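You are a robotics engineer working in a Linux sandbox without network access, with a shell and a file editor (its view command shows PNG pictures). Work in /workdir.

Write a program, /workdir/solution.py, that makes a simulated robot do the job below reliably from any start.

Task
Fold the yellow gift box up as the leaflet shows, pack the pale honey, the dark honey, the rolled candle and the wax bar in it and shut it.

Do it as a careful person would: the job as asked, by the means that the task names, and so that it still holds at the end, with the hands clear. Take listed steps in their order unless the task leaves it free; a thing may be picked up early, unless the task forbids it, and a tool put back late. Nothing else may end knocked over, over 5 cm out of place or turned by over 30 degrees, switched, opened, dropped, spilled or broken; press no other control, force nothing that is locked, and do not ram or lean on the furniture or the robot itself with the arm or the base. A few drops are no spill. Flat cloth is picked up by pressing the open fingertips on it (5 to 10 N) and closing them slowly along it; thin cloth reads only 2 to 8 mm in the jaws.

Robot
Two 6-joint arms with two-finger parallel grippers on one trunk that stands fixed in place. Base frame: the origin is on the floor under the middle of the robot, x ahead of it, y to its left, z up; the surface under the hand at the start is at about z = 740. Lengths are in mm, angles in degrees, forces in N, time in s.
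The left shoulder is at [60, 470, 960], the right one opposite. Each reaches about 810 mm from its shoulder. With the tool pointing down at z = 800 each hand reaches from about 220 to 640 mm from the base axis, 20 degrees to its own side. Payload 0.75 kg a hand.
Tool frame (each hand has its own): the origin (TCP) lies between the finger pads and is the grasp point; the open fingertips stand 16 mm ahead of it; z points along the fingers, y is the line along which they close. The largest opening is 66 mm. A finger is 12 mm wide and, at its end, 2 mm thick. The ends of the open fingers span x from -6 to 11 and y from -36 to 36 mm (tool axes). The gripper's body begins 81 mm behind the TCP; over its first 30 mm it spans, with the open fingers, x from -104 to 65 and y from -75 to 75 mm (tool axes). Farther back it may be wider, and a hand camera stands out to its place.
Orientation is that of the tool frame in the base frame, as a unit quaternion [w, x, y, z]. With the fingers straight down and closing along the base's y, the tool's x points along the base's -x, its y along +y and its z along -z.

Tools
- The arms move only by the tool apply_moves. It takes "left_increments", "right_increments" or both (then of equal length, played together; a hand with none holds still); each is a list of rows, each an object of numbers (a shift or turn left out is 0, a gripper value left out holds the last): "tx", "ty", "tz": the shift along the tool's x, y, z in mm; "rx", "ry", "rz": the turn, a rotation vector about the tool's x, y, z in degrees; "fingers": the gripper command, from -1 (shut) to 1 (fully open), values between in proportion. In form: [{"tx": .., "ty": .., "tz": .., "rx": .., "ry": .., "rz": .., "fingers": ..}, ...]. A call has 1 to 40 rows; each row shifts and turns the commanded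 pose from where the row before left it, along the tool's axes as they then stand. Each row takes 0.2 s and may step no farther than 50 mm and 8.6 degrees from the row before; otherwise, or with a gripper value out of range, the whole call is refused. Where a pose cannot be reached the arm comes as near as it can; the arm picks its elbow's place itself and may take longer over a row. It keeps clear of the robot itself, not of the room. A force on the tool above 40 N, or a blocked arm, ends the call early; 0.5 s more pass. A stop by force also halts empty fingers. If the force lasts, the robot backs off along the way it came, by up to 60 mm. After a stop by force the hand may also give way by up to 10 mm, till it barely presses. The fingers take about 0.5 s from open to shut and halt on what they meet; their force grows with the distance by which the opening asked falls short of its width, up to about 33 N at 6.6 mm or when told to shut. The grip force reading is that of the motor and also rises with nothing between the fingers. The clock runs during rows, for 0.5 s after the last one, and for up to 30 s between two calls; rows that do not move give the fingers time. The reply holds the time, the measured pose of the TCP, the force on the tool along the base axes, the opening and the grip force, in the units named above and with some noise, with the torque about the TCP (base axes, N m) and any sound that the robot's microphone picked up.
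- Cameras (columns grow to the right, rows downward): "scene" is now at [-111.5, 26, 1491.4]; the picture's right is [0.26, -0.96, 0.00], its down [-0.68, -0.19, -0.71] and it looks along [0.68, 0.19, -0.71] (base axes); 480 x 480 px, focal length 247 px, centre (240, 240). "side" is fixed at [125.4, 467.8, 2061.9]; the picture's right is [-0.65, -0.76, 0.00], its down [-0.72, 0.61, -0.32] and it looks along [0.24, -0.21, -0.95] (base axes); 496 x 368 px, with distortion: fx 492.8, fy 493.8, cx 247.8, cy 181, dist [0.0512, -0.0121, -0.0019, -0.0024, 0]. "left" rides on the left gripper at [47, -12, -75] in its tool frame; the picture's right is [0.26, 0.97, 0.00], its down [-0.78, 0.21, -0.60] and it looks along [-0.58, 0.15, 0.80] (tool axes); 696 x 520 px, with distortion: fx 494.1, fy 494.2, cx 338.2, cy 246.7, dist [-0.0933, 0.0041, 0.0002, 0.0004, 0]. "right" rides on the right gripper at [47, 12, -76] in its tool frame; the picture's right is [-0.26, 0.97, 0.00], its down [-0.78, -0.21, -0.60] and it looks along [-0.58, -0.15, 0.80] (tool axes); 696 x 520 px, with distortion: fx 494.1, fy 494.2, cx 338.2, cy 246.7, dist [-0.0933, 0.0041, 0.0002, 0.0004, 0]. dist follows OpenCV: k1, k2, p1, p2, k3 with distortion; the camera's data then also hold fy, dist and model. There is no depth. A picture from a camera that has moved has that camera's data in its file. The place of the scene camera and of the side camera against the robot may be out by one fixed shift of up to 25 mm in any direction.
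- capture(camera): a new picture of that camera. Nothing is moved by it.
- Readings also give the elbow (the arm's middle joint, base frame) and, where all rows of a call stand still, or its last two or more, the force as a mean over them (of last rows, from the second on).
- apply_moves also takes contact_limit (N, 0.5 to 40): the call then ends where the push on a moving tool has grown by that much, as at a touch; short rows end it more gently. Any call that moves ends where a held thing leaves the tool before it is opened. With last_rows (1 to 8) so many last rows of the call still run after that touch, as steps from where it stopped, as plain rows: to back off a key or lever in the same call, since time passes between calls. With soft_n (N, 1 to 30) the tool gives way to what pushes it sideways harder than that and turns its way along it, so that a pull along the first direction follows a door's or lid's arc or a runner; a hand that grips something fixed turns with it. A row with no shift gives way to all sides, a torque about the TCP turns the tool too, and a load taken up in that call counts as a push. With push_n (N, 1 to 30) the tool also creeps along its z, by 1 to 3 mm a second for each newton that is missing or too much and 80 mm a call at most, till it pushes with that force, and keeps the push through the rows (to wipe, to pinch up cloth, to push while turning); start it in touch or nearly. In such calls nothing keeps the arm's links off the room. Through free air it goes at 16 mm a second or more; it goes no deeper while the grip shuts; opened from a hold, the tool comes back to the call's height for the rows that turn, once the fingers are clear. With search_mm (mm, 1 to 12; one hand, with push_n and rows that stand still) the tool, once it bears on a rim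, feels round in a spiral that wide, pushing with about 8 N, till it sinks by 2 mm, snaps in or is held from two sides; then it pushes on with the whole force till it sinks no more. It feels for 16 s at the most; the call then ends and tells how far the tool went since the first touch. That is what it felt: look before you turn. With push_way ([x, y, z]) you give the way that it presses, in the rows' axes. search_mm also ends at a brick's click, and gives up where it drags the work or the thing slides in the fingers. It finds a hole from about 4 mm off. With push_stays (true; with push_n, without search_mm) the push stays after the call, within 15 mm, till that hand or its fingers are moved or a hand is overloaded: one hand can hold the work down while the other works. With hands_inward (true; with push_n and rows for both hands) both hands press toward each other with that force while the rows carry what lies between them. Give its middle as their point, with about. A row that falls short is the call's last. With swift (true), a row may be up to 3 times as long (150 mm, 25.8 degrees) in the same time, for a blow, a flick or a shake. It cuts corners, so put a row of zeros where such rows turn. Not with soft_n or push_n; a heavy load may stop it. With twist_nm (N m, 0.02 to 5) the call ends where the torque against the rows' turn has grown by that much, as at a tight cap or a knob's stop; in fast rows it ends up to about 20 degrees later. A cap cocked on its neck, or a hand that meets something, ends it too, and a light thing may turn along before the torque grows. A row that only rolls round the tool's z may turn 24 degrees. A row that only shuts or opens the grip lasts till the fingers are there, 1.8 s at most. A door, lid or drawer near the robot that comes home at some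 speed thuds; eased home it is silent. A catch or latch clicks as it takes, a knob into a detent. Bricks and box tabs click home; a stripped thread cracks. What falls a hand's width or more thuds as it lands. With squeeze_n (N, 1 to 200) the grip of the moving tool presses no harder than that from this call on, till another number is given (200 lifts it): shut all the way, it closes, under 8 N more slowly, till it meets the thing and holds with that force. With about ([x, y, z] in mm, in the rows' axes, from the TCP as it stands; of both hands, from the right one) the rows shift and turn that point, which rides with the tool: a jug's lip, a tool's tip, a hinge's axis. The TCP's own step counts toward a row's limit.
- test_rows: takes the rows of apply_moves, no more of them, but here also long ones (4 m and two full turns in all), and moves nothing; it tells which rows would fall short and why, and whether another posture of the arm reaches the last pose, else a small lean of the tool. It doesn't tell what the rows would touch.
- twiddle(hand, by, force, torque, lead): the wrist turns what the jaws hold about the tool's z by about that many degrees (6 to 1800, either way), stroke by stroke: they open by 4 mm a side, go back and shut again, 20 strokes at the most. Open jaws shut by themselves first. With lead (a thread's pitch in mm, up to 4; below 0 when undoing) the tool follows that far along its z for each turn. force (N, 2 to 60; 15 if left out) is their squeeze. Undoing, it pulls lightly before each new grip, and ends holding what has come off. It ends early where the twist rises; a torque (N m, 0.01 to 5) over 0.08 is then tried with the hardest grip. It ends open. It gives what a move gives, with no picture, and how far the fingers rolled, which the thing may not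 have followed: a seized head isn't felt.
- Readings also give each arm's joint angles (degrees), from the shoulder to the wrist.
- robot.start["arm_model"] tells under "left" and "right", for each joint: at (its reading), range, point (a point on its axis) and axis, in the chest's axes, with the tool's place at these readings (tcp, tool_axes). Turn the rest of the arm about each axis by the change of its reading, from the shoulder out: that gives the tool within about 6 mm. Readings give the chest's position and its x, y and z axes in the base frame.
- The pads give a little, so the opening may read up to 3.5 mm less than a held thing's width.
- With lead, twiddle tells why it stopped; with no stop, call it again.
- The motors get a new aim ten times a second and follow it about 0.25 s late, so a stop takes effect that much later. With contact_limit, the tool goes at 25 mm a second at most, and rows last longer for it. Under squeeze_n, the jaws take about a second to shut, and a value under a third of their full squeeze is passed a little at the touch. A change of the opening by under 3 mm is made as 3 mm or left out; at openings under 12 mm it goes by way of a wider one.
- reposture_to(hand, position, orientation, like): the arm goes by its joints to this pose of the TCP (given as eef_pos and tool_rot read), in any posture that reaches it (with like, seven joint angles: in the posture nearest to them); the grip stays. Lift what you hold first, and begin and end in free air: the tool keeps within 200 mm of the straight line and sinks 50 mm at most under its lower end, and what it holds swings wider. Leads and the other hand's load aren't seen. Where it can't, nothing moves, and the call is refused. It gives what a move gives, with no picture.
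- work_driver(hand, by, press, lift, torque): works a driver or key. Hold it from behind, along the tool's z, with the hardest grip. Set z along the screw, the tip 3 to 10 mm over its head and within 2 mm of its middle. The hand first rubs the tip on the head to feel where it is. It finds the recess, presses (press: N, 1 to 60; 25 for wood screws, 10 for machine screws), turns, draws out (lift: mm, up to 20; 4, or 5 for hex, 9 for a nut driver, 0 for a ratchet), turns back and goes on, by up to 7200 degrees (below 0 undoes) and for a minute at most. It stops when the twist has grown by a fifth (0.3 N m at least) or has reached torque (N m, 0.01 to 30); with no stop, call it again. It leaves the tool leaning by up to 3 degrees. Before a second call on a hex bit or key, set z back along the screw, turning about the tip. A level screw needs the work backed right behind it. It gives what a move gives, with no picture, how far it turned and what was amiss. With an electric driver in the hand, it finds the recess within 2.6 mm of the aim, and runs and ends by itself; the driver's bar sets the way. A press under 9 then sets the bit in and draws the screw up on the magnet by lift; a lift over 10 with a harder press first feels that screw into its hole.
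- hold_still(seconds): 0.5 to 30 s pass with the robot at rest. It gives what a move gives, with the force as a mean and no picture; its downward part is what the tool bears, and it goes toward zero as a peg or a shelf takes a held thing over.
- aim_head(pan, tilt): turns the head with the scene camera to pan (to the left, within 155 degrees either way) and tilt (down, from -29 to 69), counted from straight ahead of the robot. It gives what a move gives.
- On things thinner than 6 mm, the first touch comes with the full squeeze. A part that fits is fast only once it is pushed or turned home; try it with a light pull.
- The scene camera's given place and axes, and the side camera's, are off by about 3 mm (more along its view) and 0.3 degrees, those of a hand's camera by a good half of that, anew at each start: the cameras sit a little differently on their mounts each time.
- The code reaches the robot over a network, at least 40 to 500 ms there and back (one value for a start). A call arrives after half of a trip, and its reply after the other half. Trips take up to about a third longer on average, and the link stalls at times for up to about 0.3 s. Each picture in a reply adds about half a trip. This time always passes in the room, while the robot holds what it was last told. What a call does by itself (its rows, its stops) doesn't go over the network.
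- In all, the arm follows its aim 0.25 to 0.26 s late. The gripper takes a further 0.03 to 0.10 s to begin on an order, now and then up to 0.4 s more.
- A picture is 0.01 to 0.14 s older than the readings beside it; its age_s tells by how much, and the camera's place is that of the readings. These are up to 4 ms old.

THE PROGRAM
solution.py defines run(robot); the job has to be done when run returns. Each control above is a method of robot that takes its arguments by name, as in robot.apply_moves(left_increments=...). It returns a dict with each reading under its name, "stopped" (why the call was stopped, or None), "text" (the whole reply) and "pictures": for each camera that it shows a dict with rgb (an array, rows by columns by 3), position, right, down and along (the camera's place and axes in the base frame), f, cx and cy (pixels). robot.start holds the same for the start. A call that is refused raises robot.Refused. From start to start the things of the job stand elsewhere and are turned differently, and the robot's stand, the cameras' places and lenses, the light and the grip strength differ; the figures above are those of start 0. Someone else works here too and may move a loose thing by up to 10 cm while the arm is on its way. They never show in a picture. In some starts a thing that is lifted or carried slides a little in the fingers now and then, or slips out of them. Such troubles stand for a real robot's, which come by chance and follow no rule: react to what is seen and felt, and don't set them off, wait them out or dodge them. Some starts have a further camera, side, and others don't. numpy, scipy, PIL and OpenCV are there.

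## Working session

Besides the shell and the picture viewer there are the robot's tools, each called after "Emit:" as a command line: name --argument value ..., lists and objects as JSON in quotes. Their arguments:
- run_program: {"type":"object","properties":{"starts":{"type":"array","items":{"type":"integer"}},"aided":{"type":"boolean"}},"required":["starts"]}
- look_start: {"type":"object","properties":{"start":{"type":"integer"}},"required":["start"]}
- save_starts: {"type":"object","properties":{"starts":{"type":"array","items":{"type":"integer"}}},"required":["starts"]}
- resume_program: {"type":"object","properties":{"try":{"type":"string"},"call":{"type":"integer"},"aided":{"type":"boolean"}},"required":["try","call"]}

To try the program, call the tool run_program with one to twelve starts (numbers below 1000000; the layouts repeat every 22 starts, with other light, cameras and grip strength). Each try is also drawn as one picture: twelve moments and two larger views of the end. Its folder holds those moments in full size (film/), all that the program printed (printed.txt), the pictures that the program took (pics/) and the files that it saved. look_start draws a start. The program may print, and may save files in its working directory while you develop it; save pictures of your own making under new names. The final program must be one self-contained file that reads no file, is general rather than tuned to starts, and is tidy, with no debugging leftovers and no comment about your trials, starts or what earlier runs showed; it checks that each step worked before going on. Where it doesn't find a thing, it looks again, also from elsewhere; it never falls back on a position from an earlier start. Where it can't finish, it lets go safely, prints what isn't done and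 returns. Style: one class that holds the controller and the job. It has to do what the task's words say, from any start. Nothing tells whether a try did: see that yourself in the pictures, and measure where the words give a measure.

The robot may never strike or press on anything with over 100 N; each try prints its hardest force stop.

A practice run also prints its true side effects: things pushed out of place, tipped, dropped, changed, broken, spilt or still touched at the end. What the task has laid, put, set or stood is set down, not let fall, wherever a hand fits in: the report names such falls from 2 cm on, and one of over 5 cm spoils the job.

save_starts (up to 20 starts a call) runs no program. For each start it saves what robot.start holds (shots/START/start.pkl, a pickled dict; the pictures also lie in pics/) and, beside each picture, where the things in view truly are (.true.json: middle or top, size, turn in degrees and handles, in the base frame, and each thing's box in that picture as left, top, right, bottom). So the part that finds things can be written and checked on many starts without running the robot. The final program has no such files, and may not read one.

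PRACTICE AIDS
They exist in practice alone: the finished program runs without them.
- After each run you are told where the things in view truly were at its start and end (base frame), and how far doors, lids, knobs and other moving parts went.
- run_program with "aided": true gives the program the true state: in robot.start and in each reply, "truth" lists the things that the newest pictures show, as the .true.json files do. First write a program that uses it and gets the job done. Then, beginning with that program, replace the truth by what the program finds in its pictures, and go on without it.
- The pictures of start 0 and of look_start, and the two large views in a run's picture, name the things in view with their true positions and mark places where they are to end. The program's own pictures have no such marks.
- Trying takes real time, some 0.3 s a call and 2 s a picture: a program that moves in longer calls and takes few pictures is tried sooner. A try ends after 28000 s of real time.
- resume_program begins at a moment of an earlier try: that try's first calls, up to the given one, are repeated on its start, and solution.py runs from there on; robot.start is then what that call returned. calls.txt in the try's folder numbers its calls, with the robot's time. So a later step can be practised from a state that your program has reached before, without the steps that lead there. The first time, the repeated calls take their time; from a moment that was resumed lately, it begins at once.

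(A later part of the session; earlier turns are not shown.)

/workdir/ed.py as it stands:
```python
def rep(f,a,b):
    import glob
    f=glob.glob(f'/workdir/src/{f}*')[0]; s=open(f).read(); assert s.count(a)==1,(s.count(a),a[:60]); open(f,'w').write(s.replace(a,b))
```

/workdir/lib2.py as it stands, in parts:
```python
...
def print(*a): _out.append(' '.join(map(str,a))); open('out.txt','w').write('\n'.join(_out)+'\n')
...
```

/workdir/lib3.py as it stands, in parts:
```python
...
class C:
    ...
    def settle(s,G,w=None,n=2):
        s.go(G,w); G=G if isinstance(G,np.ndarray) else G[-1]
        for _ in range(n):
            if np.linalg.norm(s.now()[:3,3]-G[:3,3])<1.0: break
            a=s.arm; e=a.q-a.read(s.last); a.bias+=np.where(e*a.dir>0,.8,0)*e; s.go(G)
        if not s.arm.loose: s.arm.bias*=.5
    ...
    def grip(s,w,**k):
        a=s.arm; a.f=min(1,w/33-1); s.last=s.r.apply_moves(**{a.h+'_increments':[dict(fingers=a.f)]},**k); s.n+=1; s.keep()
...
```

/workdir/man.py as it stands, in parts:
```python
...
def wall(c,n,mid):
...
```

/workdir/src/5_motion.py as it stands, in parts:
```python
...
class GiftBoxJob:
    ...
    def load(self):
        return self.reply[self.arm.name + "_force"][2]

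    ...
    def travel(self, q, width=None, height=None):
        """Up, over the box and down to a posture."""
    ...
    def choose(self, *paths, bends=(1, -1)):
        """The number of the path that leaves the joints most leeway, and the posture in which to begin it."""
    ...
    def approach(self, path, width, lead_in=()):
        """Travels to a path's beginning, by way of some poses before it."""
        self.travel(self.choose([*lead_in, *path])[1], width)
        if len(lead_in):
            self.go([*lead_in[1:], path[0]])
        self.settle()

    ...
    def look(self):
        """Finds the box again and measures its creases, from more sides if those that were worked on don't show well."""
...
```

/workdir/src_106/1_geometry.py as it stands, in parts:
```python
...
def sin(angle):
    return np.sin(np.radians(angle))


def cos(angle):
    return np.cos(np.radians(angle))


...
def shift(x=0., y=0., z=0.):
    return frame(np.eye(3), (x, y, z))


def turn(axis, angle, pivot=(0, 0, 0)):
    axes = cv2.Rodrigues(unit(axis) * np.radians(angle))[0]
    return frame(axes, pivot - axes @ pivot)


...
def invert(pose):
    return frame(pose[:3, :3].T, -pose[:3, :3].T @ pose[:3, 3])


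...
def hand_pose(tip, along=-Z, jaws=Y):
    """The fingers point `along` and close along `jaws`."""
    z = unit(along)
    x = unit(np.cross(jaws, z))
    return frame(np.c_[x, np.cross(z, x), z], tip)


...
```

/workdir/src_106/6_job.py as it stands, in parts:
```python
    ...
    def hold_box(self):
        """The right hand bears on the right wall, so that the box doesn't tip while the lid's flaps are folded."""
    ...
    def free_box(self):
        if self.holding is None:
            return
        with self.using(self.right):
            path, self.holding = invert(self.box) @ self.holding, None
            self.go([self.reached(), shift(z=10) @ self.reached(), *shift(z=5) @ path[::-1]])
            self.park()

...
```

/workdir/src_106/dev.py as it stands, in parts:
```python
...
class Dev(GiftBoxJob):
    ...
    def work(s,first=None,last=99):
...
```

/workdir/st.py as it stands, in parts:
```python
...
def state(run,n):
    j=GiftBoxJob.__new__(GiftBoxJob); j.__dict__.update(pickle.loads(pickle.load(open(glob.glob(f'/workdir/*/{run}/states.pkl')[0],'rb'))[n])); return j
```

```bash
cd /workdir && cat src/4_room.py; ./lg 106 2 444 520
```

```text
# ---------------------------------------------------------------- seeing the room

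BOARD, BOARD_SPOTS = 8, lattice((-40, 40), (-50, 50), [0])
LEAFLET_LEAN, LEAFLET_WIDTH, LEAFLET_DEPTH, LEAFLET_HEIGHT = 36, 420, 193, 265
MAP_X, MAP_Y = np.arange(0, 1000, 5), np.arange(-700, 900, 5)
MAP = lattice(MAP_X, MAP_Y, [TABLE_Z]).reshape(len(MAP_X), len(MAP_Y), 3)


def find_pattern(image, outlines):
    """The place on the map at which flat shapes cover an image's high values best, and how well they do."""
    image, best = np.pad(image, 62), (None, -np.inf)
    for yaw in range(-180, 180, 3):
        shape = np.zeros((125, 125), np.float32)
        for outline in outlines:
            cv2.fillConvexPoly(shape, (apply(turn(Z, yaw), outline)[:, 1::-1] / 5 + 62).round().astype(np.int32), 1)
        agreement = cv2.matchTemplate(image, 2 * shape - cv2.dilate(shape, np.ones((7, 7))), cv2.TM_CCORR) / shape.sum()
        i, j = np.unravel_index(agreement.argmax(), agreement.shape)
        best = max(best, (np.array([MAP_X[i], MAP_Y[j], yaw], float), agreement[i, j]), key=lambda option: option[1])
    return best


def find_blank(view):
    return find_pattern(sample(view.card, project(view, MAP)), [panel.corners for panel in PANELS.values()])


def yellow_spots(view):
    """A map of how much each place looks like a small yellow thing that stands free."""
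    tint = sample(view.gold, project(view, MAP + 35 * Z))
    return cv2.blur(tint, (5, 5)) - cv2.medianBlur((255 * tint).astype(np.uint8), 17) / np.float32(255) * 1.5


def find_board(view):
    """The place of the board, told by the four things on it, and how clearly the three faintest of them show."""
    spots = yellow_spots(view)
    places = lattice(MAP_X[::2], MAP_Y[::2], range(0, 180, 10))
    cells = (apply(on_table(places), BOARD_SPOTS)[..., 1::-1] - (MAP_Y[0], MAP_X[0])) / 5
    scores = np.sort(sample(spots, cells.reshape(100, -1, 2)).reshape(-1, 4))[:, :3].mean(1)
    return places[scores.argmax()], scores.max()


def standing(place):
    """The pose of a thing whose foot is at a place (x, y, yaw, height over the table)."""
    return shift(z=place[3]) @ on_table(place[:3])


def outline_match(views, name, place, bands):
    """What share of the outline of a thing's yellow part shows, tested at these distances in pixels to either side."""
    total = shown = 0
    for view in views:
        hull = cv2.convexHull(project(view, apply(standing(place), GOODS[name].solid)).astype(np.float32))[:, 0]
        hull = np.vstack([hull, hull[:1]])
        run = np.r_[0, np.cumsum(norm(np.diff(hull, axis=0)))]
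        points = np.stack([np.interp(np.linspace(0, run[-1], 60, endpoint=False), run, values) for values in hull.T], 1)
        normals = unit((np.roll(points, -1, 0) - np.roll(points, 1, 0)) @ [[0, -1], [1, 0]])
        inside, outside = (sample(view.gold, points + way * normals * np.reshape(bands, (-1, 1, 1))) for way in (-1, 1))
        seen = sample(view.open, points)
        total, shown = total + (np.tanh(5 * (inside - outside)) * seen).mean(), shown + seen.mean()
    return total / max(shown, .9)


def match_good(views, name, spot):
    """The place near a spot at which a thing matches best, on the board or on the table, and how well."""
    matches = []
    for yaw, height in lattice((0, 60, 120) if name == "wax bar" else [0], (0, BOARD)):
        place = np.r_[spot[:2], yaw, height]
        for bands, step in ((3, 7, 12), 6), ((1.5, 3), 1):
            place, score = climb(lambda at: outline_match(views, name, at, bands), place, step * np.array([1, 1, 2, 0]), 3)
        matches.append((place, score))
    return max(matches, key=lambda match: match[1])


def glass_shade(views, place):
    """How bright (0 to 1) the side of a jar is."""
    points = apply(standing(place), drum(18, (14, 18, 22, 26)))
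    shades = [[0]]
    for view in views:
        pixels = project(view, points[unit(points[:, :2] - place[:2]) @ unit(view.camera[:2, 3] - place[:2]) > .5])
        shades.append(sample(view.rgb[..., 1], pixels)[sample(view.open, pixels) > .9])
    return np.percentile(np.concatenate(shades), 30) / 255


def find_goods(views, names, middle):
    """The places of those of the named things that the views show round a point."""
    spots = np.max([yellow_spots(view) for view in views], 0)
    peaks = MAP[(spots > .1) & (spots == cv2.dilate(spots, np.ones((11, 11)))) & (norm(MAP[..., :2] - middle[:2]) < 220)]
    matches = [[match_good(views, name, peak) for peak in peaks] for name in names]
    merits = [[max(score, .53) + glass_shade(views, place) * {"pale honey": .1, "dark honey": -.1}.get(name, 0) * (score > .53)
               for place, score in row] for name, row in zip(names, matches)]
    pairs = zip(*linear_sum_assignment(np.array(merits), maximize=True))
    return {names[row]: matches[row][column][0] for row, column in pairs if matches[row][column][1] > .53}


def board_under(goods, guess):
    """The place of the board that puts most of the goods on their spots."""
    def nearness(place):
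        spots = apply(on_table(place), BOARD_SPOTS)[:, :2]
        return -sum(np.log(25 + norm(spots - good[:2]).min() ** 2) for good in goods.values())

    return max((climb(nearness, guess + (0, 0, yaw), (8, 8, 8), 4) for yaw in range(0, 180, 30)), key=lambda peak: peak[1])[0]


def leaflet_likeness(views, places, pitch):
    """How well a leaflet, white with three rows of three yellow drawings, fits the views with its foot at each place."""
    across, up = lattice(np.arange(-200, 201, pitch), np.arange(5, 280, pitch)).T
    aside, above = abs(wrap(across * 360 / 135)) * 135 / 360, abs(wrap((up - 49) * 360 / 92)) * 92 / 360
    drawn = np.where(up < 95, (aside / 53) ** 3 + (above / 34) ** 3 < 1, .6 * (np.hypot(aside / 31, above / 36) < 1))
    points = apply(on_table(places), np.c_[up * sin(LEAFLET_LEAN), across, up * cos(LEAFLET_LEAN)])
    total = shown = 0
    for view in views:
        tint, seen = (sample(image, project(view, points)) for image in (view.tint, view.open))
        count = seen.sum(-1, keepdims=True) + 1e-6
        a, b = (seen * (values - (values * seen).sum(-1, keepdims=True) / count) for values in (tint, drawn))
        total = total + count[..., 0] * (a * b).sum(-1) / np.sqrt((a * a + 1e-3 * seen).sum(-1) * (b * b).sum(-1) + 1e-6)
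        shown = shown + count[..., 0]
    return total / (shown + .15 * len(drawn))


def find_leaflet(view):
    places = lattice(np.arange(400, 950, 20), np.arange(-300, 700, 20), np.arange(-45, 46, 15))
    scores = np.concatenate([leaflet_likeness([view], part, 20) for part in np.array_split(places, 20)])
    peaks = [climb(lambda place: leaflet_likeness([view], place, 10), places[index], (8, 8, 4), 3)
             for index in np.argsort(-scores)[:12]]
    return max(peaks, key=lambda peak: peak[1])


def find_table(view, inside):
    """The outline of the part of the table that the view shows round a point on it, as rows (nx, ny, offset)."""
    rgb, card = (sample(image, project(view, MAP)) for image in (view.rgb, view.card))
    grey = (rgb.min(2) > .72 * rgb.max(2)) & (rgb.max(2) > 95)
    top = cv2.morphologyEx((grey | (card > 0)).astype(np.uint8), cv2.MORPH_CLOSE, np.ones((3, 3)))
    top = cv2.morphologyEx(top * (MAP[..., 0] > 230), cv2.MORPH_OPEN, np.ones((7, 7)))
    labels = cv2.connectedComponents(top)[1]
    label = np.bincount(labels[(norm(MAP[..., :2] - inside) < 150) & (top > 0)]).argmax()
    return ConvexHull(MAP[labels == label][:, :2]).equations


def clearance(room, points):
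    """How far each point keeps from the leaflet, the goods, their board, the robot's deck and the left arm's foot."""
    height = points[..., 2] - TABLE_Z
    deck = np.maximum(points[..., 0] - 185, np.maximum(height - 93, 40 - height))
    foot = np.maximum(norm(points[..., :2] - (60, 470)) - 90, 40 - height)
    behind, across, _ = np.moveaxis(apply(invert(on_table(room.leaflet)), points), -1, 0)
    leaflet = np.max([height * sin(LEAFLET_LEAN) - behind * cos(LEAFLET_LEAN), -behind, behind - LEAFLET_DEPTH,
                      abs(across) - LEAFLET_WIDTH / 2, height - LEAFLET_HEIGHT], 0)
    gaps = [deck, foot, leaflet] + [np.maximum(norm(points[..., :2] - place[:2]) - 22, 2 * (height - place[3] - 39))
                                    for place in room.goods.values()]
    if room.board is not None:
        beside = (abs(apply(invert(on_table(room.board)), points)[..., :2]) - (80, 100)).max(-1)
        gaps.append(np.maximum(beside, 5 * (height - BOARD)))
    return np.min(gaps, 0)


446 approach [-58 0 21] e [-0.7 1. -1.2] F [0 -1 3] w 40.0 box[-3 -7 1]-1/0 
447 settle [-58 0 21] e [0.4 0.9 0.2] F [1 -2 -4] w 40.0 box[-3 -7 1]-1/0 
448 take_front_wall [-58 0 21] e [1.4 -1.2 1.1] F [-3 2 0] w 2.0 box[-2 -7 1]-1/0 
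449 grip [-58 0 21] e [1.4 -1.3 1.1] F [-2 2 1] w 2.0 box[-2 -7 1]-1/0 
450 carry [-110 10 21] e [0.5 0.4 0.6] F [4 0 11] w 2.0 box[-85 -45 1]-64/0 
451 grip [-110 10 21] e [-1.2 1.8 -2.3] F [-1 0 2] w 29.9 box[-85 -45 1]-64/0 
452 carry [-110 12 61] e [0.9 -0.9 -0.6] F [0 1 -5] w 29.9 box[-85 -45 1]-64/0 
LOOK 1 [391.8 272.7 -41.6] d [1.9 6.8 1. ] lwt=89/82 liw=89/97
PLACE lid [391.8 272.7 -41.6] -> [391.8 272.7 -41.6] [17.2 17.2]
#454 step25 fold_wing[-1] t=1014
457 approach [-5 -79 76] e [1.8 1. -3.8] F [3 -11 4] w 0.0 box[3 -6 1]-1/0 
458 settle [-5 -79 76] e [0.3 2.2 0.4] F [-3 11 -8] w 0.0 box[3 -6 1]-1/0 
459 settle [-5 -79 76] e [0.2 0.3 1.2] F [-3 12 -7] w 0.0 box[3 -6 1]-1/0 
460 hold_box [-5 -79 68] e [-0. 1.2 1.6] F [4 -9 7] w 0.0 box[3 -6 1]-1/0 
461 press [-5 -79 68] e [0.2 1.7 1.5] F [2 -5 16] w 0.0 box[3 -6 1]-1/0 
LOOK 1 [391.9 272.7 -41.6] d [1.8 6.6 1. ] lwt=89/82 liw=89/97
465 settle [57 -130 141] e [3.5 4.1 5.5] F [6 3 16] w 29.2 box[3 -6 1]-1/0 
466 settle [57 -130 141] e [3.3 4.1 5.1] F [5 5 18] w 29.2 box[3 -6 1]-1/0 
467 grip [57 -130 141] e [-0.5 0.3 -2.9] F [1 2 12] w 2.0 box[3 -6 2]-1/0 
468 fold_wing [46 -36 141] e [0.7 -8.2 -1.5] F [-8 -7 2] w 2.6 box[-3 -8 2]-3/0 rlw=159 lid=-6 tuck=-34 bw=87
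469 wait [46 -36 141] e [0.8 -8.3 -1.5] F [-8 -7 3] w 2.7 box[-3 -8 1]-3/0 
470 fold_wing [11 -79 141] e [-0.2 -0.9 0.3] F [4 2 3] w 2.0 box[-10 -10 1]2/0 rlw=97 lid=-3 tuck=1
471 grip [11 -79 141] e [-0.2 -1.4 0.2] F [3 0 -1] w 19.9 box[-10 -10 1]2/0 rlw=92 lid=-1 bw=89
LOOK 1 [381. 279. -38.4] d [2.6 7. 1.1] lwt=89/82 liw=89/97 rlw=91/92
#473 step26 fold_wing[1] t=1064
475 settle [57 130 141] e [1.5 -0.5 -2.7] F [0 -1 -5] w 29.6 box[2 -7 1]-1/0 
476 settle [57 130 141] e [-0.3 -1.1 -0.2] F [10 5 -1] w 29.6 box[2 -7 1]-1/0 
477 grip [57 130 141] e [-1.1 -1.2 -0.2] F [10 6 0] w 2.0 box[2 -7 1]-1/0 llw=2
478 fold_wing [45 36 141] e [1.1 -0.2 0.7] F [-8 1 3] w 2.5 box[2 -7 1]-1/0 llw=160 lid=-4 tuck=-33
479 wait [45 36 141] e [1.1 -0.2 0.7] F [-9 1 3] w 2.6 box[2 -7 1]-1/0 
480 fold_wing [11 79 141] e [1.2 -1. -0.1] F [-7 -4 1] w 2.0 box[7 -5 1]-3/0 llw=96 lid=0 tuck=1
481 grip [11 79 141] e [0.6 -0.1 -0.6] F [-4 -2 1] w 19.9 box[7 -5 2]-3/0 llw=93
LOOK 1 [384.3 276.8 -40.6] d [1. 6.2 1.1] llw=92/93 lwt=89/82 liw=89/97
#483 step27 fold_tuck[] t=1093
485 settle [57 0 218] e [0.3 0.2 -2.1] F [9 4 0] w 30.0 box[3 -5 1]-1/0 
486 settle [57 0 218] e [-0.8 0.1 0.4] F [10 4 1] w 30.0 box[3 -5 1]-1/0 
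487 grip [57 0 218] e [-1.3 0.1 0.1] F [10 5 1] w 2.0 box[3 -5 2]-1/0 tuck=3 lid=-2
488 fold_tuck [16 0 167] e [-0.4 0.2 1.4] F [-4 0 7] w 2.0 box[3 -5 1]-1/0 tuck=99 lid=0 bw=89
489 wait [16 0 167] e [-0.4 0.2 1. ] F [-3 -1 7] w 2.0 box[3 -5 1]-1/0 
490 fold_tuck [23 0 199] e [0.2 0.2 0.6] F [0 2 0] w 2.0 box[3 -5 2]-1/0 tuck=57
491 grip [23 0 199] e [0.4 0.9 0.6] F [-1 0 -5] w 19.9 box[3 -5 1]-1/0 
492 fold_tuck [-7 17 219] e [-0.1 -0.5 -0.7] F [5 4 -2] w 19.9 box[3 -5 1]-1/0 
LOOK 1 [384.7 277.2 -40.5] d [1.4 6.5 1.2] tuck=58/56 lwt=90/82 liw=89/97
#494 step28 shut_lid[] t=1121
495 free_box [46 -354 203] e [1.1 1.6 0.9] F [-3 6 -3] w 0.0 box[3 -6 1]-1/0 
LOOK 1 [384.5 277.3 -40.6] d [1.4 6.6 1.2] lwt=90/82 liw=89/97
501 settle [62 0 186] e [-0.9 -0.3 0.8] F [15 1 0] w 65.9 box[3 -6 1]-1/0 
502 shut_lid [57 0 181] e [0.4 -0.1 0.2] F [14 2 1] w 66.0 box[3 -6 1]-1/0 
503 shut_lid [28 0 165] e [0.6 0. 1.9] F [12 1 2] w 65.9 box[3 -6 1]-1/0 tuck=68 lid=10 bw=91
504 shut_lid [17 0 148] e [0.3 0.3 -0.9] F [0 0 5] w 59.5 box[3 -6 1]-1/0 tuck=94 lid=14
505 shut_lid [16 0 139] e [0.4 0.8 3.4] F [3 -1 1] w 49.1 box[3 -6 1]-1/0 tuck=109
506 shut_lid [-1 0 123] e [0.9 0.6 4.1] F [8 1 4] w 48.6 box[3 -6 1]-1/0 tuck=114 lid=27
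507 shut_lid [-12 0 98] e [1. 1. 2.6] F [5 1 3] w 48.8 box[3 -6 1]-1/0 tuck=123 lid=46
508 shut_lid [-14 0 83] e [0.4 1.2 2.2] F [1 0 4] w 48.8 box[4 -5 1]-1/0 tuck=126 lid=58
509 shut_lid [-25 0 80] e [2.7 1.3 1.6] F [-4 -1 3] w 66.0 box[4 -6 1]-1/0 tuck=105 lid=61
510 shut_lid [-30 0 77] e [1.1 1.5 0.8] F [-6 -1 3] w 65.7 box[4 -6 1]-1/0 lid=78 tuck=100
511 shut_lid [-31 0 72] e [1.5 1.4 0.8] F [-6 -1 4] w 65.7 box[4 -6 1]-1/0 lid=87 tuck=92
LOOK 1 [388.3 277.8 -40.8] d [4.5 7. 0.8] lid=94/87 tuck=82/92 lwt=90/82 liw=89/97
#513 step29 press_lid[] t=1174
515 settle [-45 0 90] e [-0.6 1.1 -0.8] F [-1 0 -6] w 0.0 box[1 -8 1]-1/0 
516 settle [-45 0 90] e [0.7 0.2 2.1] F [2 0 -3] w 0.0 box[1 -8 1]-1/0 
517 press_lid [-45 0 65] e [-0.2 -0.7 -0.7] F [2 1 5] w 0.0 box[1 -8 1]-1/0 lid=90 tuck=89
518 press_lid [-45 0 90] e [0.8 0.5 1.5] F [2 0 -3] w 0.0 box[1 -8 1]-1/0 
LOOK 1 [387.4 279.9 -40.6] d [3.7 9.1 1. ] lid=97/91 tuck=81/89 lwt=90/82 liw=89/97
#520 END t=1186
```

```bash
cd /workdir && cat > e1.py <<'E'
from ed import rep
rep(2,"CARD / 2 + lengths @ sin(slopes), 90 - slopes[2]))","CARD / 2 + lengths @ sin(slopes), min(90 - slopes[2], 56)))")
rep(2,"HOLDING = (93, 86, 100)","HOLDING = (52, 45, 60)")
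rep(2,'''    """The shut right hand, lying nearly flat, bears on the right wall."""
    return hand_pose((-5, -79, 68), (cos(heading) * sin(70), sin(heading) * sin(70), -cos(70)), Z)''',
'''    """The shut right hand, lying nearly flat, bears on the box's front right corner."""
    return shift(-50, -89, 68) @ turn(Z, heading) @ hand_pose(10 * X, (sin(70), 0, -cos(70)), Z) @ turn(Z, 15)''')
rep(6,"        self.approach([pose], 66)\n        self.grip(0, squeeze=15)","        self.travel(self.choose([pose], bends=[1])[1], 66)\n        self.settle()\n        self.grip(0, squeeze=15)")
rep(6,"self.choose([shift(z=45) @ invert(self.box) @ pose])[1]","self.choose([shift(z=45) @ invert(self.box) @ pose], bends=[1])[1]")
rep(6,"self.travel(self.choose(path)[1], height=65)","self.travel(self.choose(path, bends=[1])[1], height=65)")
rep(6,'''        if self.state["tuck"] > 45:
            return
        self.hold_box()
''','''        self.free_box()
        self.look()
        if self.state["tuck"] > 45:
            return
''')
rep(6,'''        self.free_box()
        self.look()
        if self.state["lid"] > 75''','''        if self.state["lid"] > 75''')
rep(6,"while the lid's flaps are folded","while the lid's wings are folded")
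E
python3 e1.py; cat lib3.py | head -60; cat u8.py | head -40
./mk <<'E'
ATTEMPTS=1
def job(robot): Dev(robot,'106_start2',444).work(24,29)
E
```

```text
import numpy as np, cv2, pickle
from scipy.spatial.transform import Rotation as Rot
np.set_printoptions(precision=1,suppress=True,linewidth=200)
def qR(q): return Rot.from_quat([q[1],q[2],q[3],q[0]]).as_matrix()
def rv(v): return cv2.Rodrigues(np.radians(np.asarray(v,float)))[0]
def lg(R): return Rot.from_matrix(R).as_rotvec(degrees=True)
def Rx(a): return rv([a,0,0])
def Ry(a): return rv([0,a,0])
def Rz(a): return rv([0,0,a])
def T(R=np.eye(3),p=(0,0,0)):
    M=np.eye(4); M[:3,:3]=R; M[:3,3]=p; return M
def inv(M): return T(M[:3,:3].T,-M[:3,:3].T@M[:3,3])
def ap(M,P): return np.asarray(P,float)@M[:3,:3].T+M[:3,3]
DOWN=np.diag([-1.,1,-1])
J=[0,1,3,4,5,6]
def ry(a): c,s=np.cos(np.radians(a)),np.sin(np.radians(a)); return np.array([[c,0,s],[0,1,0],[-s,0,c]])
def rz(a): c,s=np.cos(np.radians(a)),np.sin(np.radians(a)); return np.array([[c,-s,0],[s,c,0],[0,0,1]])
class Kin:
    def __init__(s,start,h):
        m=start['arm_model'][h]; s.rng=np.array(m['range'])[J]; s.sg=-1 if h=='left' else 1
        s.o=np.array([60,-470*s.sg+.1,960.2]); s.up=np.array([59.55,0,300]); s.fore=300.; s.hand=199.8
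    def chain(s,q):
        R1=rz(s.sg*q[0]); R2=R1@ry(q[1]); R3=R2@ry(q[2]); R4=R3@rz(s.sg*q[3]); R5=R4@ry(q[4]); R6=R5@rz(s.sg*q[5])
        e=s.o+R2@s.up; w=e+R3[:,2]*s.fore
        return T(R6,w+R6[:,2]*s.hand),np.array([s.o,s.o,e,e+R3[:,2]*200,w,w+R6[:,2]*105]),np.array([s.sg*R1[:,2],R1[:,1],R1[:,1],s.sg*R3[:,2],R4[:,1],s.sg*R6[:,2]])
    def fk(s,q): return s.chain(q)[0]
    def jac(s,q):
        M,P,A=s.chain(q)
        return M,np.vstack([np.radians(np.cross(A,M[:3,3]-P)).T,A.T])
    def ik(s,G,like,branch=(1,-1)):
        w=G[:3,3]-G[:3,2]*s.hand-s.o; r=np.hypot(w[0],w[1]); d=np.linalg.norm(w); u=np.linalg.norm(s.up); a0=np.degrees(np.arctan2(s.up[0],s.up[2]))
        ac=lambda c:np.degrees(np.arccos(np.clip(c,-1,1))); az=np.degrees(np.arctan2(w[1],w[0]))
        q2=np.degrees(np.arctan2(r,w[2]))-ac((u*u+d*d-s.fore**2)/(2*u*d))-a0; q3=180-ac((u*u+s.fore**2-d*d)/(2*u*s.fore))+a0
        R=(rz(az)@ry(q2+q3)).T@G[:3,:3]; out=[]
        for b in branch:
            q4=np.degrees(np.arctan2(b*R[1,2],b*R[0,2])); q5=b*ac(R[2,2]); X=(rz(q4)@ry(q5)).T@R
            q=np.array([s.sg*az,q2,q3,s.sg*q4,q5,s.sg*np.degrees(np.arctan2(X[1,0],X[0,0]))]); q[[3,5]]+=360*np.round((np.asarray(like)-q)[[3,5]]/360); out.append(q)
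        q=min(out,key=lambda q:np.abs(q-like).sum())
        return q,max(0,d-u-s.fore+3,(s.rng[:,0]-q).max(),(q-s.rng[:,1]).max())
def campose(c): return T(Rot.from_matrix(np.array([c['right'],c['down'],c['along']]).T).as_matrix(),c['position'])
def Kd(c): return np.array([[c['f'],0,c['cx']],[0,c.get('fy',c['f']),c['cy']],[0,0,1.]]),np.array(c.get('dist',[0]*5),float)
def proj(c,Pc):
    K,d=Kd(c); z=np.maximum(Pc[...,2],1e-3); x=Pc[...,0]/z; y=Pc[...,1]/z; r=np.minimum(x*x+y*y,2.0)
    g=1+d[0]*r+d[1]*r*r+d[4]*r**3
    return np.stack([K[0,0]*(x*g+2*d[2]*x*y+d[3]*(r+2*x*x))+K[0,2],K[1,1]*(y*g+d[2]*(r+2*y*y)+2*d[3]*x*y)+K[1,2]],-1)
def rays(c,uv):
    K,d=Kd(c); u=cv2.undistortPoints(np.asarray(uv,float).reshape(-1,1,2),K,d).reshape(-1,2)
    return np.c_[u,np.ones(len(u))]
def tool(r,h): return T(qR(r[h+'_tool_rot']),r[h+'_eef_pos'])
def joints(r,h): return np.array(r[h+'_joint angles'])[J]
_out=[]
def say(*a): _out.append(' '.join(map(str,a))); open('out.txt','w').write('\n'.join(_out)+'\n')
TIP=T(p=[4,0,16])
def unit(v): v=np.asarray(v,float); return v/np.linalg.norm(v)
def pose(p,axis=(0,0,-1),jaw=(0,1,0)):
    z=unit(axis); x=unit(np.cross(jaw,z)); return T(np.c_[x,np.cross(z,x),z],p)
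def about(p,axis,a): R=rv(unit(axis)*a); return T(R,np.asarray(p,float)-R@p)
def sh(x=0,y=0,z=0): return T(p=[x,y,z])
FLIP=T(Rz(180))
def torq(kin,q):
from ld import *
import lib3
def cl(G,w,lim=10,**A): return lib3.clear(G,w,A,lim)
if __name__=='__main__':
  for s,k in((1,'l'),(-1,'r')):
    A=dict(fw=75,bw=70,lfe=85,rfe=85,lbe=75,rbe=75)
    for dy,w,e in((0,66,131),(0,25,75),(-9,10,75),(-18,8,75),(-18,30,115),(-18,66,150)):
        G=shift(1.5*(dy<0),dy*s)@ear_pose(1,s,8,27,60,w); print(k,dy,w,apply(G,[[0,s*w/2,0],[0,-s*w/2,0]]).round().tolist(),cl(G,w,**{**A,k+'be':e}))
```

Emit:
resume_program --try "106_start2" --call 444 --aided true

```text
start 2: the program ran to its end; ended at 1121 s after 56 calls; force stops 0; side effects: none; picture: runs/107_start2/film.png
truly, at the start (base frame, mm): yellow gift box middle [405.0, 415.0, 741.0], turned -115.0 degrees; pale honey middle [422.0, -77.0, 767.0], turned 123.0 degrees; yellow gift box inside top [409.0, 413.0, 743.0], turned -115.0 degrees; dark honey middle [379.0, -9.0, 767.0], turned 123.0 degrees; rolled candle middle [506.0, -23.0, 765.0], turned 123.0 degrees; wax bar middle [463.0, 44.0, 758.0], turned -147.0 degrees; yellow gift box front wall middle [326.0, 452.0, 741.0], turned to 0.0 degrees (shut 90.0, open 0.0); yellow gift box back wall middle [485.0, 378.0, 741.0], turned to -0.0 degrees (shut 90.0, open 0.0); yellow gift box right outer wall middle [352.0, 302.0, 741.0], turned to -0.0 degrees (shut 90.0, open 0.0); yellow gift box right front ear middle [278.0, 347.0, 741.0], turned to -0.0 degrees (shut 90.0, open 0.0); yellow gift box right back ear middle [435.0, 274.0, 741.0], turned to 0.0 degrees (shut 90.0, open 0.0); yellow gift box right wall top middle [338.0,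 270.0, 741.0], turned to 0.0 degrees (shut 90.0, open 0.0); yellow gift box left outer wall middle [458.0, 528.0, 741.0], turned to -0.0 degrees (shut 90.0, open 0.0); yellow gift box left front ear middle [375.0, 556.0, 741.0], turned to -0.0 degrees (shut 90.0, open 0.0); yellow gift box left back ear middle [532.0, 483.0, 741.0], turned to 0.0 degrees (shut 90.0, open 0.0); yellow gift box right inner wall middle [323.0, 239.0, 741.0], turned to 0.0 degrees (shut 90.0, open 0.0)
truly, at the end (base frame, mm): yellow gift box middle [443.0, 278.0, 741.0], turned -85.0 degrees; pale honey middle [472.0, 238.0, 762.0], turned -176.0 degrees; yellow gift box inside top [447.0, 279.0, 743.0], turned -85.0 degrees; dark honey middle [462.0, 289.0, 762.0], turned -158.0 degrees; rolled candle middle [431.0, 260.0, 760.0], turned -67.0 degrees; wax bar middle [433.0, 322.0, 753.0], turned -173.0 degrees; yellow gift box tuck flap middle [474.0, 281.0, 931.0], turned to 50.7 degrees (shut 90.0, open 0.0); yellow gift box left lid wing middle [468.0, 362.0, 859.0], turned to 93.1 degrees (shut 90.0, open 0.0); yellow gift box lid middle [498.0, 283.0, 859.0], turned to 1.2 degrees (shut 90.0, open 0.0); yellow gift box right lid wing middle [481.0, 200.0, 859.0], turned to 92.0 degrees (shut 90.0, open 0.0); yellow gift box left wall top middle [436.0, 368.0, 805.0], turned to 86.7 degrees (shut 90.0, open 0.0); yellow gift box front wall middle [387.0, 274.0, 773.0], turned to 89.5 degrees (shut 90.0, open 0.0); yellow gift box left front ear middle [404.0, 366.0, 772.0], turned to 89.5 degrees (shut 90.0, open 0.0); yellow gift box left inner wall middle [436.0, 365.0, 774.0], turned to 92.6 degrees (shut 90.0, open 0.0); yellow gift box left outer wall middle [436.0, 372.0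, 773.0], turned to 89.6 degrees (shut 90.0, open 0.0); yellow gift box right wall top middle [451.0, 189.0, 805.0], turned to 82.4 degrees (shut 90.0, open 0.0)
truly, parts that move: yellow gift box front wall turns from 90 (shut) to 0 (open) degrees: 0 at the start, -0.3 to 147.3 on the way, 89.5 at the end; yellow gift box back wall turns from 90 (shut) to 0 (open) degrees: -0 at the start, -0 to 147.3 on the way, 90.4 at the end; yellow gift box right outer wall turns from 90 (shut) to 0 (open) degrees: -0 at the start, -0 to 90.4 on the way, 89.6 at the end; yellow gift box right front ear turns from 90 (shut) to 0 (open) degrees: -0 at the start, -11.3 to 153 on the way, 89.5 at the end; yellow gift box right back ear turns from 90 (shut) to 0 (open) degrees: 0 at the start, -11.7 to 164.4 on the way, 89.5 at the end; yellow gift box right wall top turns from 90 (shut) to 0 (open) degrees: 0 at the start, -0.1 to 99.4 on the way, 82.4 at the end; yellow gift box left outer wall turns from 90 (shut) to 0 (open) degrees: -0 at the start, -0 to 90.4 on the way, 89.6 at the end; yellow gift box left front ear turns from 90 (shut) to 0 (open) degrees: -0 at the start, -24 to 147 on the way, 89.5 at the end
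```

```bash
cd /workdir; ./keep 107; ./lg 107 2 444 520; grep PLACE runs/107_start2/out.txt
```

```text
446 approach [-58 0 21] e [-0.1 0. -0.7] F [1 -1 3] w 40.0 box[-1 -9 1]-3/0 
447 take_front_wall [-58 0 21] e [1.4 0.4 0.5] F [4 -7 0] w 2.0 box[-2 -7 1]-1/0 
448 grip [-58 0 21] e [1.2 0.4 0.5] F [5 -6 0] w 2.0 box[-2 -7 1]-1/0 
449 carry [-103 -29 21] e [2.3 1.6 0.1] F [3 0 9] w 2.0 box[-49 -48 2]-15/0 
450 grip [-103 -29 21] e [-0.1 1. -1.5] F [1 0 3] w 29.9 box[-49 -48 1]-15/0 
451 carry [-105 -29 61] e [0.8 -0.7 0.1] F [0 2 -6] w 29.9 box[-49 -48 1]-15/0 
LOOK 1 [427.3 283.7 7.8] d [2. 6.8 1.1] rwt=90/81 riw=89/98
PLACE lid [427.3 283.7 7.8] -> [427.3 283.7 7.8] [16.2 16.2]
#453 step25 fold_wing[-1] t=1006
457 approach [-44 -81 76] e [-0.1 -1.9 -3.2] F [-9 -10 4] w 0.0 box[-3 -7 1]-1/0 
458 settle [-44 -81 76] e [0.6 -0.3 -1.2] F [-7 -9 2] w 0.0 box[-3 -7 1]-1/0 
459 settle [-44 -81 76] e [0.4 0.7 0.7] F [6 7 -7] w 0.0 box[-3 -7 1]-1/0 
460 hold_box [-44 -81 68] e [1.4 1.1 2.9] F [-8 -9 7] w 0.0 box[-3 -6 1]-1/0 
461 press [-44 -81 68] e [1.6 0.9 2.8] F [8 10 12] w 0.0 box[-3 -6 2]-1/0 
462 press [-44 -81 68] e [1.5 0.1 2.8] F [6 7 17] w 0.0 box[-3 -6 2]-1/1 
LOOK 1 [426.5 283.4 7.5] d [1.2 6.2 0.9] rwt=90/81 riw=89/98
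466 settle [58 -130 141] e [0.6 -1.4 6.2] F [12 -14 0] w 29.9 box[-2 -6 2]-1/0 
467 settle [58 -130 141] e [0.9 -0.6 4.8] F [-4 4 -3] w 29.9 box[-2 -6 2]-1/0 
468 grip [58 -130 141] e [1.2 -0.4 5. ] F [-1 0 -1] w 2.0 box[-2 -6 2]-1/0 
469 fold_wing [46 -36 141] e [3.1 -1.4 4.5] F [-7 3 4] w 2.1 box[0 -7 1]-2/0 rlw=161 lid=-3 tuck=-24
470 wait [46 -36 141] e [3.2 -1.3 4.5] F [-7 2 4] w 2.1 box[0 -7 1]-2/0 
471 fold_wing [11 -79 142] e [1.2 -2.5 7.1] F [-8 8 8] w 2.0 box[0 -7 2]-2/0 rlw=92 tuck=-0 lid=1 bw=88
472 grip [11 -79 142] e [0.3 -0.7 -0.7] F [-5 7 -1] w 19.9 box[0 -7 1]-2/0 
LOOK 1 [430.2 283.2 6.4] d [2.5 7.3 1.3] rlw=91/92 rwt=90/82 riw=89/98
#474 step26 fold_wing[1] t=1054
476 settle [57 130 140] e [0.7 -0.3 0.6] F [9 1 -1] w 30.0 box[-3 -7 1]-1/0 
477 grip [57 130 140] e [0.5 -0.9 1.1] F [5 0 0] w 2.0 box[-3 -7 1]-1/0 
478 fold_wing [45 36 141] e [2.6 2. 2.4] F [-7 8 3] w 2.5 box[-3 -7 1]-1/0 llw=160 lid=-3 tuck=-29
479 wait [45 36 141] e [2.7 2. 2.4] F [-7 8 5] w 2.6 box[-3 -7 1]-1/0 
480 fold_wing [10 79 141] e [1.2 -1.3 3. ] F [4 -5 2] w 2.0 box[-1 -8 1]-3/0 llw=95 lid=0 tuck=1
481 grip [10 79 141] e [1.1 0.3 1.9] F [6 -4 -1] w 19.9 box[-1 -8 2]-3/0 llw=93
LOOK 1 [431. 282.3 5.2] d [1.6 7. 1.3] llw=93/93 rwt=90/82 riw=89/97
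#483 step27 fold_tuck[] t=1082
484 free_box [-206 -309 203] e [1.9 2.5 2.3] F [4 6 -3] w 0.0 box[-3 -7 1]-1/0 
LOOK 1 [430.9 283.9 5.2] d [1.7 8.7 1.4] rwt=90/82 riw=89/97
491 settle [58 0 218] e [0.2 0.3 -1.6] F [9 -5 2] w 30.6 box[-2 -9 1]-1/0 
492 settle [58 0 218] e [-0.1 0.3 0.8] F [4 -2 -2] w 30.6 box[-2 -9 1]-1/0 
493 grip [58 0 218] e [-1.1 0.5 0.7] F [-1 1 -1] w 2.0 box[-2 -9 1]-1/0 
494 fold_tuck [16 0 167] e [0.3 0. 1.4] F [-3 2 7] w 2.0 box[14 -7 1]-1/0 tuck=92 lid=6
495 wait [16 0 167] e [0.4 -0. 1.1] F [-4 2 6] w 2.0 box[14 -7 1]-1/0 
496 fold_tuck [23 0 199] e [1.6 1.3 1.4] F [0 -1 0] w 2.0 box[12 -7 1]-0/0 tuck=51 lid=4
497 grip [23 0 199] e [0.8 0.1 1.6] F [1 -1 -3] w 19.9 box[12 -7 1]-0/0 lid=1
498 fold_tuck [-10 0 222] e [1.1 1.1 -0.2] F [6 -4 -3] w 19.9 box[12 -7 1]-0/0 
LOOK 1 [445. 286.8 5.9] d [1.7 8.6 1.3] tuck=52/51 llw=86/93 rwt=90/82 riw=89/97
#500 step28 shut_lid[] t=1120
FAIL shut_lid () the arm can't reach the work
HALT the arm can't reach the work
PLACE lid [452.8 339.3  21.6] -> [425. 280.   6.] [-17.7  18. ]
PLACE lid [427.3 283.7   7.8] -> [427.3 283.7   7.8] [16.2 16.2]
```

```bash
cd /workdir && nproc; grep -E "GOODS|FAIL" data/106_start*/out.txt | sed 's/  */ /g; s/data.106_//; s/.out.txt//' | cut -c1-170
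```

```text
2
start2:GOODS right pale [428. -71. 5.5 8. ] d[6. 6.] dark [383.5 -4. -3. 8. ] d[4.5 5. ] roll [511.5 -15.2 -14.5 8. ] d[5.5 7.8] wax [467.5 51.8 34. 8. ] d[4.5 7.8]
start2:GOODS left pale [429. -71.2 15. 8. ] d[7. 5.8]
start2:GOODS left dark [384.8 -4.2 8.5 8. ] d[5.8 4.8]
start2:FAIL pack ('dark honey',) the fingers missed the dark honey
start2:GOODS left dark [414.8 -49. 7.5 8. ] d[5.8 5. ]
start2:GOODS right roll [512. -14.8 0. 8. ] d[6. 8.2]
start2:GOODS left roll [280. 38.5 -12. 0. ] d[4. 3.5]
start2:GOODS left wax [467.8 51.5 33.5 8. ] d[4.8 7.5]
start5:GOODS right pale [383.5 -42.8 -19. 8. ] d[-11.5 -6.8] dark [457. -70.5 -22.5 8. ] d[-13. -6.5] roll [ 348.8 -135.2 10.5 8. ] d[-11.2 -5.2] wax [ 423. -163.2 68.5 8
start5:GOODS left pale [386. -39.5 11. 8. ] d[-9. -3.5]
start5:GOODS left dark [461. -67.2 8. 8. ] d[-9. -3.2]
start5:GOODS right roll [ 348. -135.2 7.5 8. ] d[-12. -5.2]
start5:GOODS left roll [281. -17.8 -8.5 0. ] d[-8. -2.8]
start5:GOODS right wax [ 422.5 -163.5 69.5 8. ] d[-13.5 -5.5]
start5:GOODS left wax [300.5 -20.2 80. 0. ] d[-8.5 -3.2]
start5:FAIL fold_wing (-1,) the crease ('wing', -1) stands at 84 degrees only
start7:GOODS right pale [ 387.2 -136.5 16.5 8. ] d[ 7.2 -0.5] dark [445. -80.5 -14.5 8. ] d[ 8. -0.5] roll [ 457. -208.5 2. 8. ] d[ 8. -0.5] wax [ 514.8 -152.5 -46. 8. ] 
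start7:FAIL lock_side (-1,) the arm can't reach the work
start7:FAIL lock_side (-1,) the arm can't reach the work
start9:GOODS right pale [ 452.2 -199.5 9. 8. ] d[-14.8 -7.5] dark [ 375. -182. 11. 8.] d[-14. -7.] roll [ 475. -102.5 17.5 8. ] d[-14. -8.5] wax [397.5 -84.2 77. 8. ] d[-
start9:GOODS right pale [ 451.5 -200. -3.5 8. ] d[-15.5 -8. ]
start9:GOODS left pale [281. 4.2 13. 0. ] d[-11. -4.8]
start9:GOODS right dark [ 373.2 -182.5 19. 8. ] d[-15.8 -7.5]
start9:GOODS left dark [280.5 -17.8 5. 0. ] d[-11.5 -4.8]
start9:FAIL pack ('dark honey',) the fingers missed the dark honey
start9:GOODS left dark [325. 32.2 -10.5 0. ] d[-11. -5.8]
start9:GOODS right roll [ 475. -102.5 7. 8. ] d[-14. -8.5]
start9:GOODS left roll [281.8 4.8 -5. 0. ] d[-11.2 -5.2]
start9:GOODS right wax [397. -84.2 77. 8. ] d[-14. -7.2]
start9:GOODS left wax [300. -16.5 80. 0. ] d[-12. -4.5]
start9:FAIL fold_wing (-1,) stopped in row 16 (left hand): the force on the tool passed its limit at 40 N (the reading
```

```bash
cd /workdir && grep -n -B12 -A6 "fingers missed" data/106_start2/out.txt | sed 's/  */ /g' | cut -c1-130; python3 - <<'E'
import pickle,glob
for r in ('106_start2','106_start9'):
  for f in sorted(glob.glob(f'/workdir/data/{r}/pic*.pkl')):
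    d=pickle.load(open(f,'rb'))
    if 'look_at_goods' in d['stack'] : print(r,d['n'],d['cam'],d['things']['dark honey']['centre'], 'dark honey' in d['seen'], [round(x) for x in d['arm'].command[:3,3]])
E
```

```text
372-355 set_down [ 28 -40 23] e [ 0.4 -0.7 -0.6] F [-5 4 5] w 37.3 box[-3 -7 1]-1/0 
373-356 grip [ 28 -40 23] e [ 0.8 -0.9 -0.8] F [-3 3 3] w 45.4 box[ -6 -13 1]1/0 
374-357 set_down [ 28 -40 98] e [ 2.7 -0.5 1.9] F [ 0 0 -4] w 45.2 box[ -6 -13 1]1/0 
375-358 travel [-112 83 280] e [0. 0.1 0.4] F [ 4 -5 1] w 66.0 box[ -6 -13 1]2/0 
376-LOOK 1 [455. 335.8 23. ] d [0.3 7.7 1.1] lwt=89/82 liw=89/97
377-#359 step21 pack['dark honey'] t=809
378-360 travel [-261 -242 197] e [-1. -0.9 -0. ] F [ 2 -15 2] w 66.0 box[-3 -7 1]-1/0 
379-362 travel [-154 -222 197] e [ 1. -1.3 -1.5] F [-4 11 -3] w 66.0 box[-3 -7 1]-1/0 
380-GOODS left dark [384.8 -4.2 8.5 8. ] d[5.8 4.8]
381-364 travel [-195 -288 28] e [-1.2 0.3 -2.7] F [ 0 -1 3] w 66.0 box[-3 -7 1]-1/0 
382-365 settle [-195 -288 28] e [ 0.5 0.4 -0.9] F [ 0 -1 -5] w 66.0 box[-3 -7 1]-1/0 
383-366 grip [-195 -288 28] e [2.4 1. 0.2] F [ 0 -3 -4] w 0.0 box[-3 -7 1]-1/0 
384:FAIL pack ('dark honey',) the fingers missed the dark honey
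385-367 grip [-195 -288 28] e [2.9 0.6 0.5] F [ 1 -2 -5] w 30.0 box[-3 -7 1]-1/0 
386-368 let_go [-205 -275 63] e [ 0.6 -0.4 0.1] F [ 1 -8 -4] w 30.0 box[-3 -7 1]-1/0 
387-369 travel [-19 197 300] e [1.4 0.5 0.1] F [ 7 -3 2] w 66.0 box[-3 -7 1]-1/0 
388-370 travel [-386 -668 300] e [ 1.4 0.2 -3.8] F [-7 1 -5] w 66.0 box[-3 -7 1]-1/0 
389-371 travel [-106 89 280] e [ 0.6 -0.4 0.7] F [ 5 -4 4] w 66.0 box[-3 -7 1]-1/0 
390-LOOK 1 [455.2 336.2 22.9] d [0.5 8. 1.1] lwt=89/82 liw=89/97
106_start2 35 right [379.0, -9.0, 767.0] True [446, -146, 1068]
106_start2 37 right [379.0, -9.0, 767.0] True [321, -28, 1050]
106_start2 343 left [379.0, -9.0, 767.0] True [332, -41, 970]
106_start2 345 left [379.0, -9.0, 767.0] True [421, 16, 948]
106_start2 361 left [379.0, -9.0, 767.0] True [305, 1, 978]
106_start2 363 left [379.0, -9.0, 767.0] True [395, 58, 958]
106_start2 374 left [409.0, -54.0, 767.0] True [305, 1, 978]
106_start2 376 left [409.0, -54.0, 767.0] True [396, 57, 958]
106_start2 391 right [472.0, 347.0, 762.0] True [487, -111, 944]
106_start2 393 right [472.0, 347.0, 762.0] True [414, -39, 944]
106_start2 408 left [472.0, 347.0, 762.0] True [202, 55, 952]
106_start2 410 left [472.0, 347.0, 762.0] True [299, 99, 960]
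106_start2 427 left [472.0, 347.0, 762.0] True [389, 41, 979]
106_start2 429 left [472.0, 347.0, 762.0] True [467, 113, 979]
106_start9 35 right [389.0, -175.0, 767.0] True [430, -260, 1065]
106_start9 37 right [389.0, -175.0, 767.0] True [318, -133, 1064]
106_start9 348 right [389.0, -175.0, 767.0] True [457, -262, 957]
106_start9 350 right [389.0, -175.0, 767.0] True [396, -180, 971]
106_start9 365 left [389.0, -175.0, 767.0] True [220, 19, 953]
106_start9 367 left [389.0, -175.0, 767.0] True [318, 63, 958]
106_start9 385 right [389.0, -175.0, 767.0] True [387, -251, 953]
106_start9 387 right [389.0, -175.0, 767.0] True [318, -175, 968]
106_start9 402 left [292.0, -13.0, 759.0] True [220, 0, 953]
106_start9 404 left [292.0, -13.0, 759.0] True [319, 43, 958]
106_start9 416 left [336.0, 38.0, 759.0] True [221, 3, 953]
106_start9 418 left [336.0, 38.0, 759.0] True [319, 45, 958]
106_start9 436 right [515.0, 327.0, 762.0] True [489, -167, 960]
106_start9 438 right [515.0, 327.0, 762.0] True [419, -93, 979]
106_start9 453 left [515.0, 327.0, 762.0] True [219, 19, 953]
106_start9 455 left [515.0, 327.0, 762.0] True [319, 64, 958]
106_start9 473 right [515.0, 327.0, 762.0] True [421, -148, 959]
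106_start9 475 right [515.0, 327.0, 762.0] True [341, -83, 975]
106_start9 490 left [515.0, 327.0, 762.0] True [240, -2, 953]
106_start9 492 left [515.0, 327.0, 762.0] True [336, 44, 958]
```

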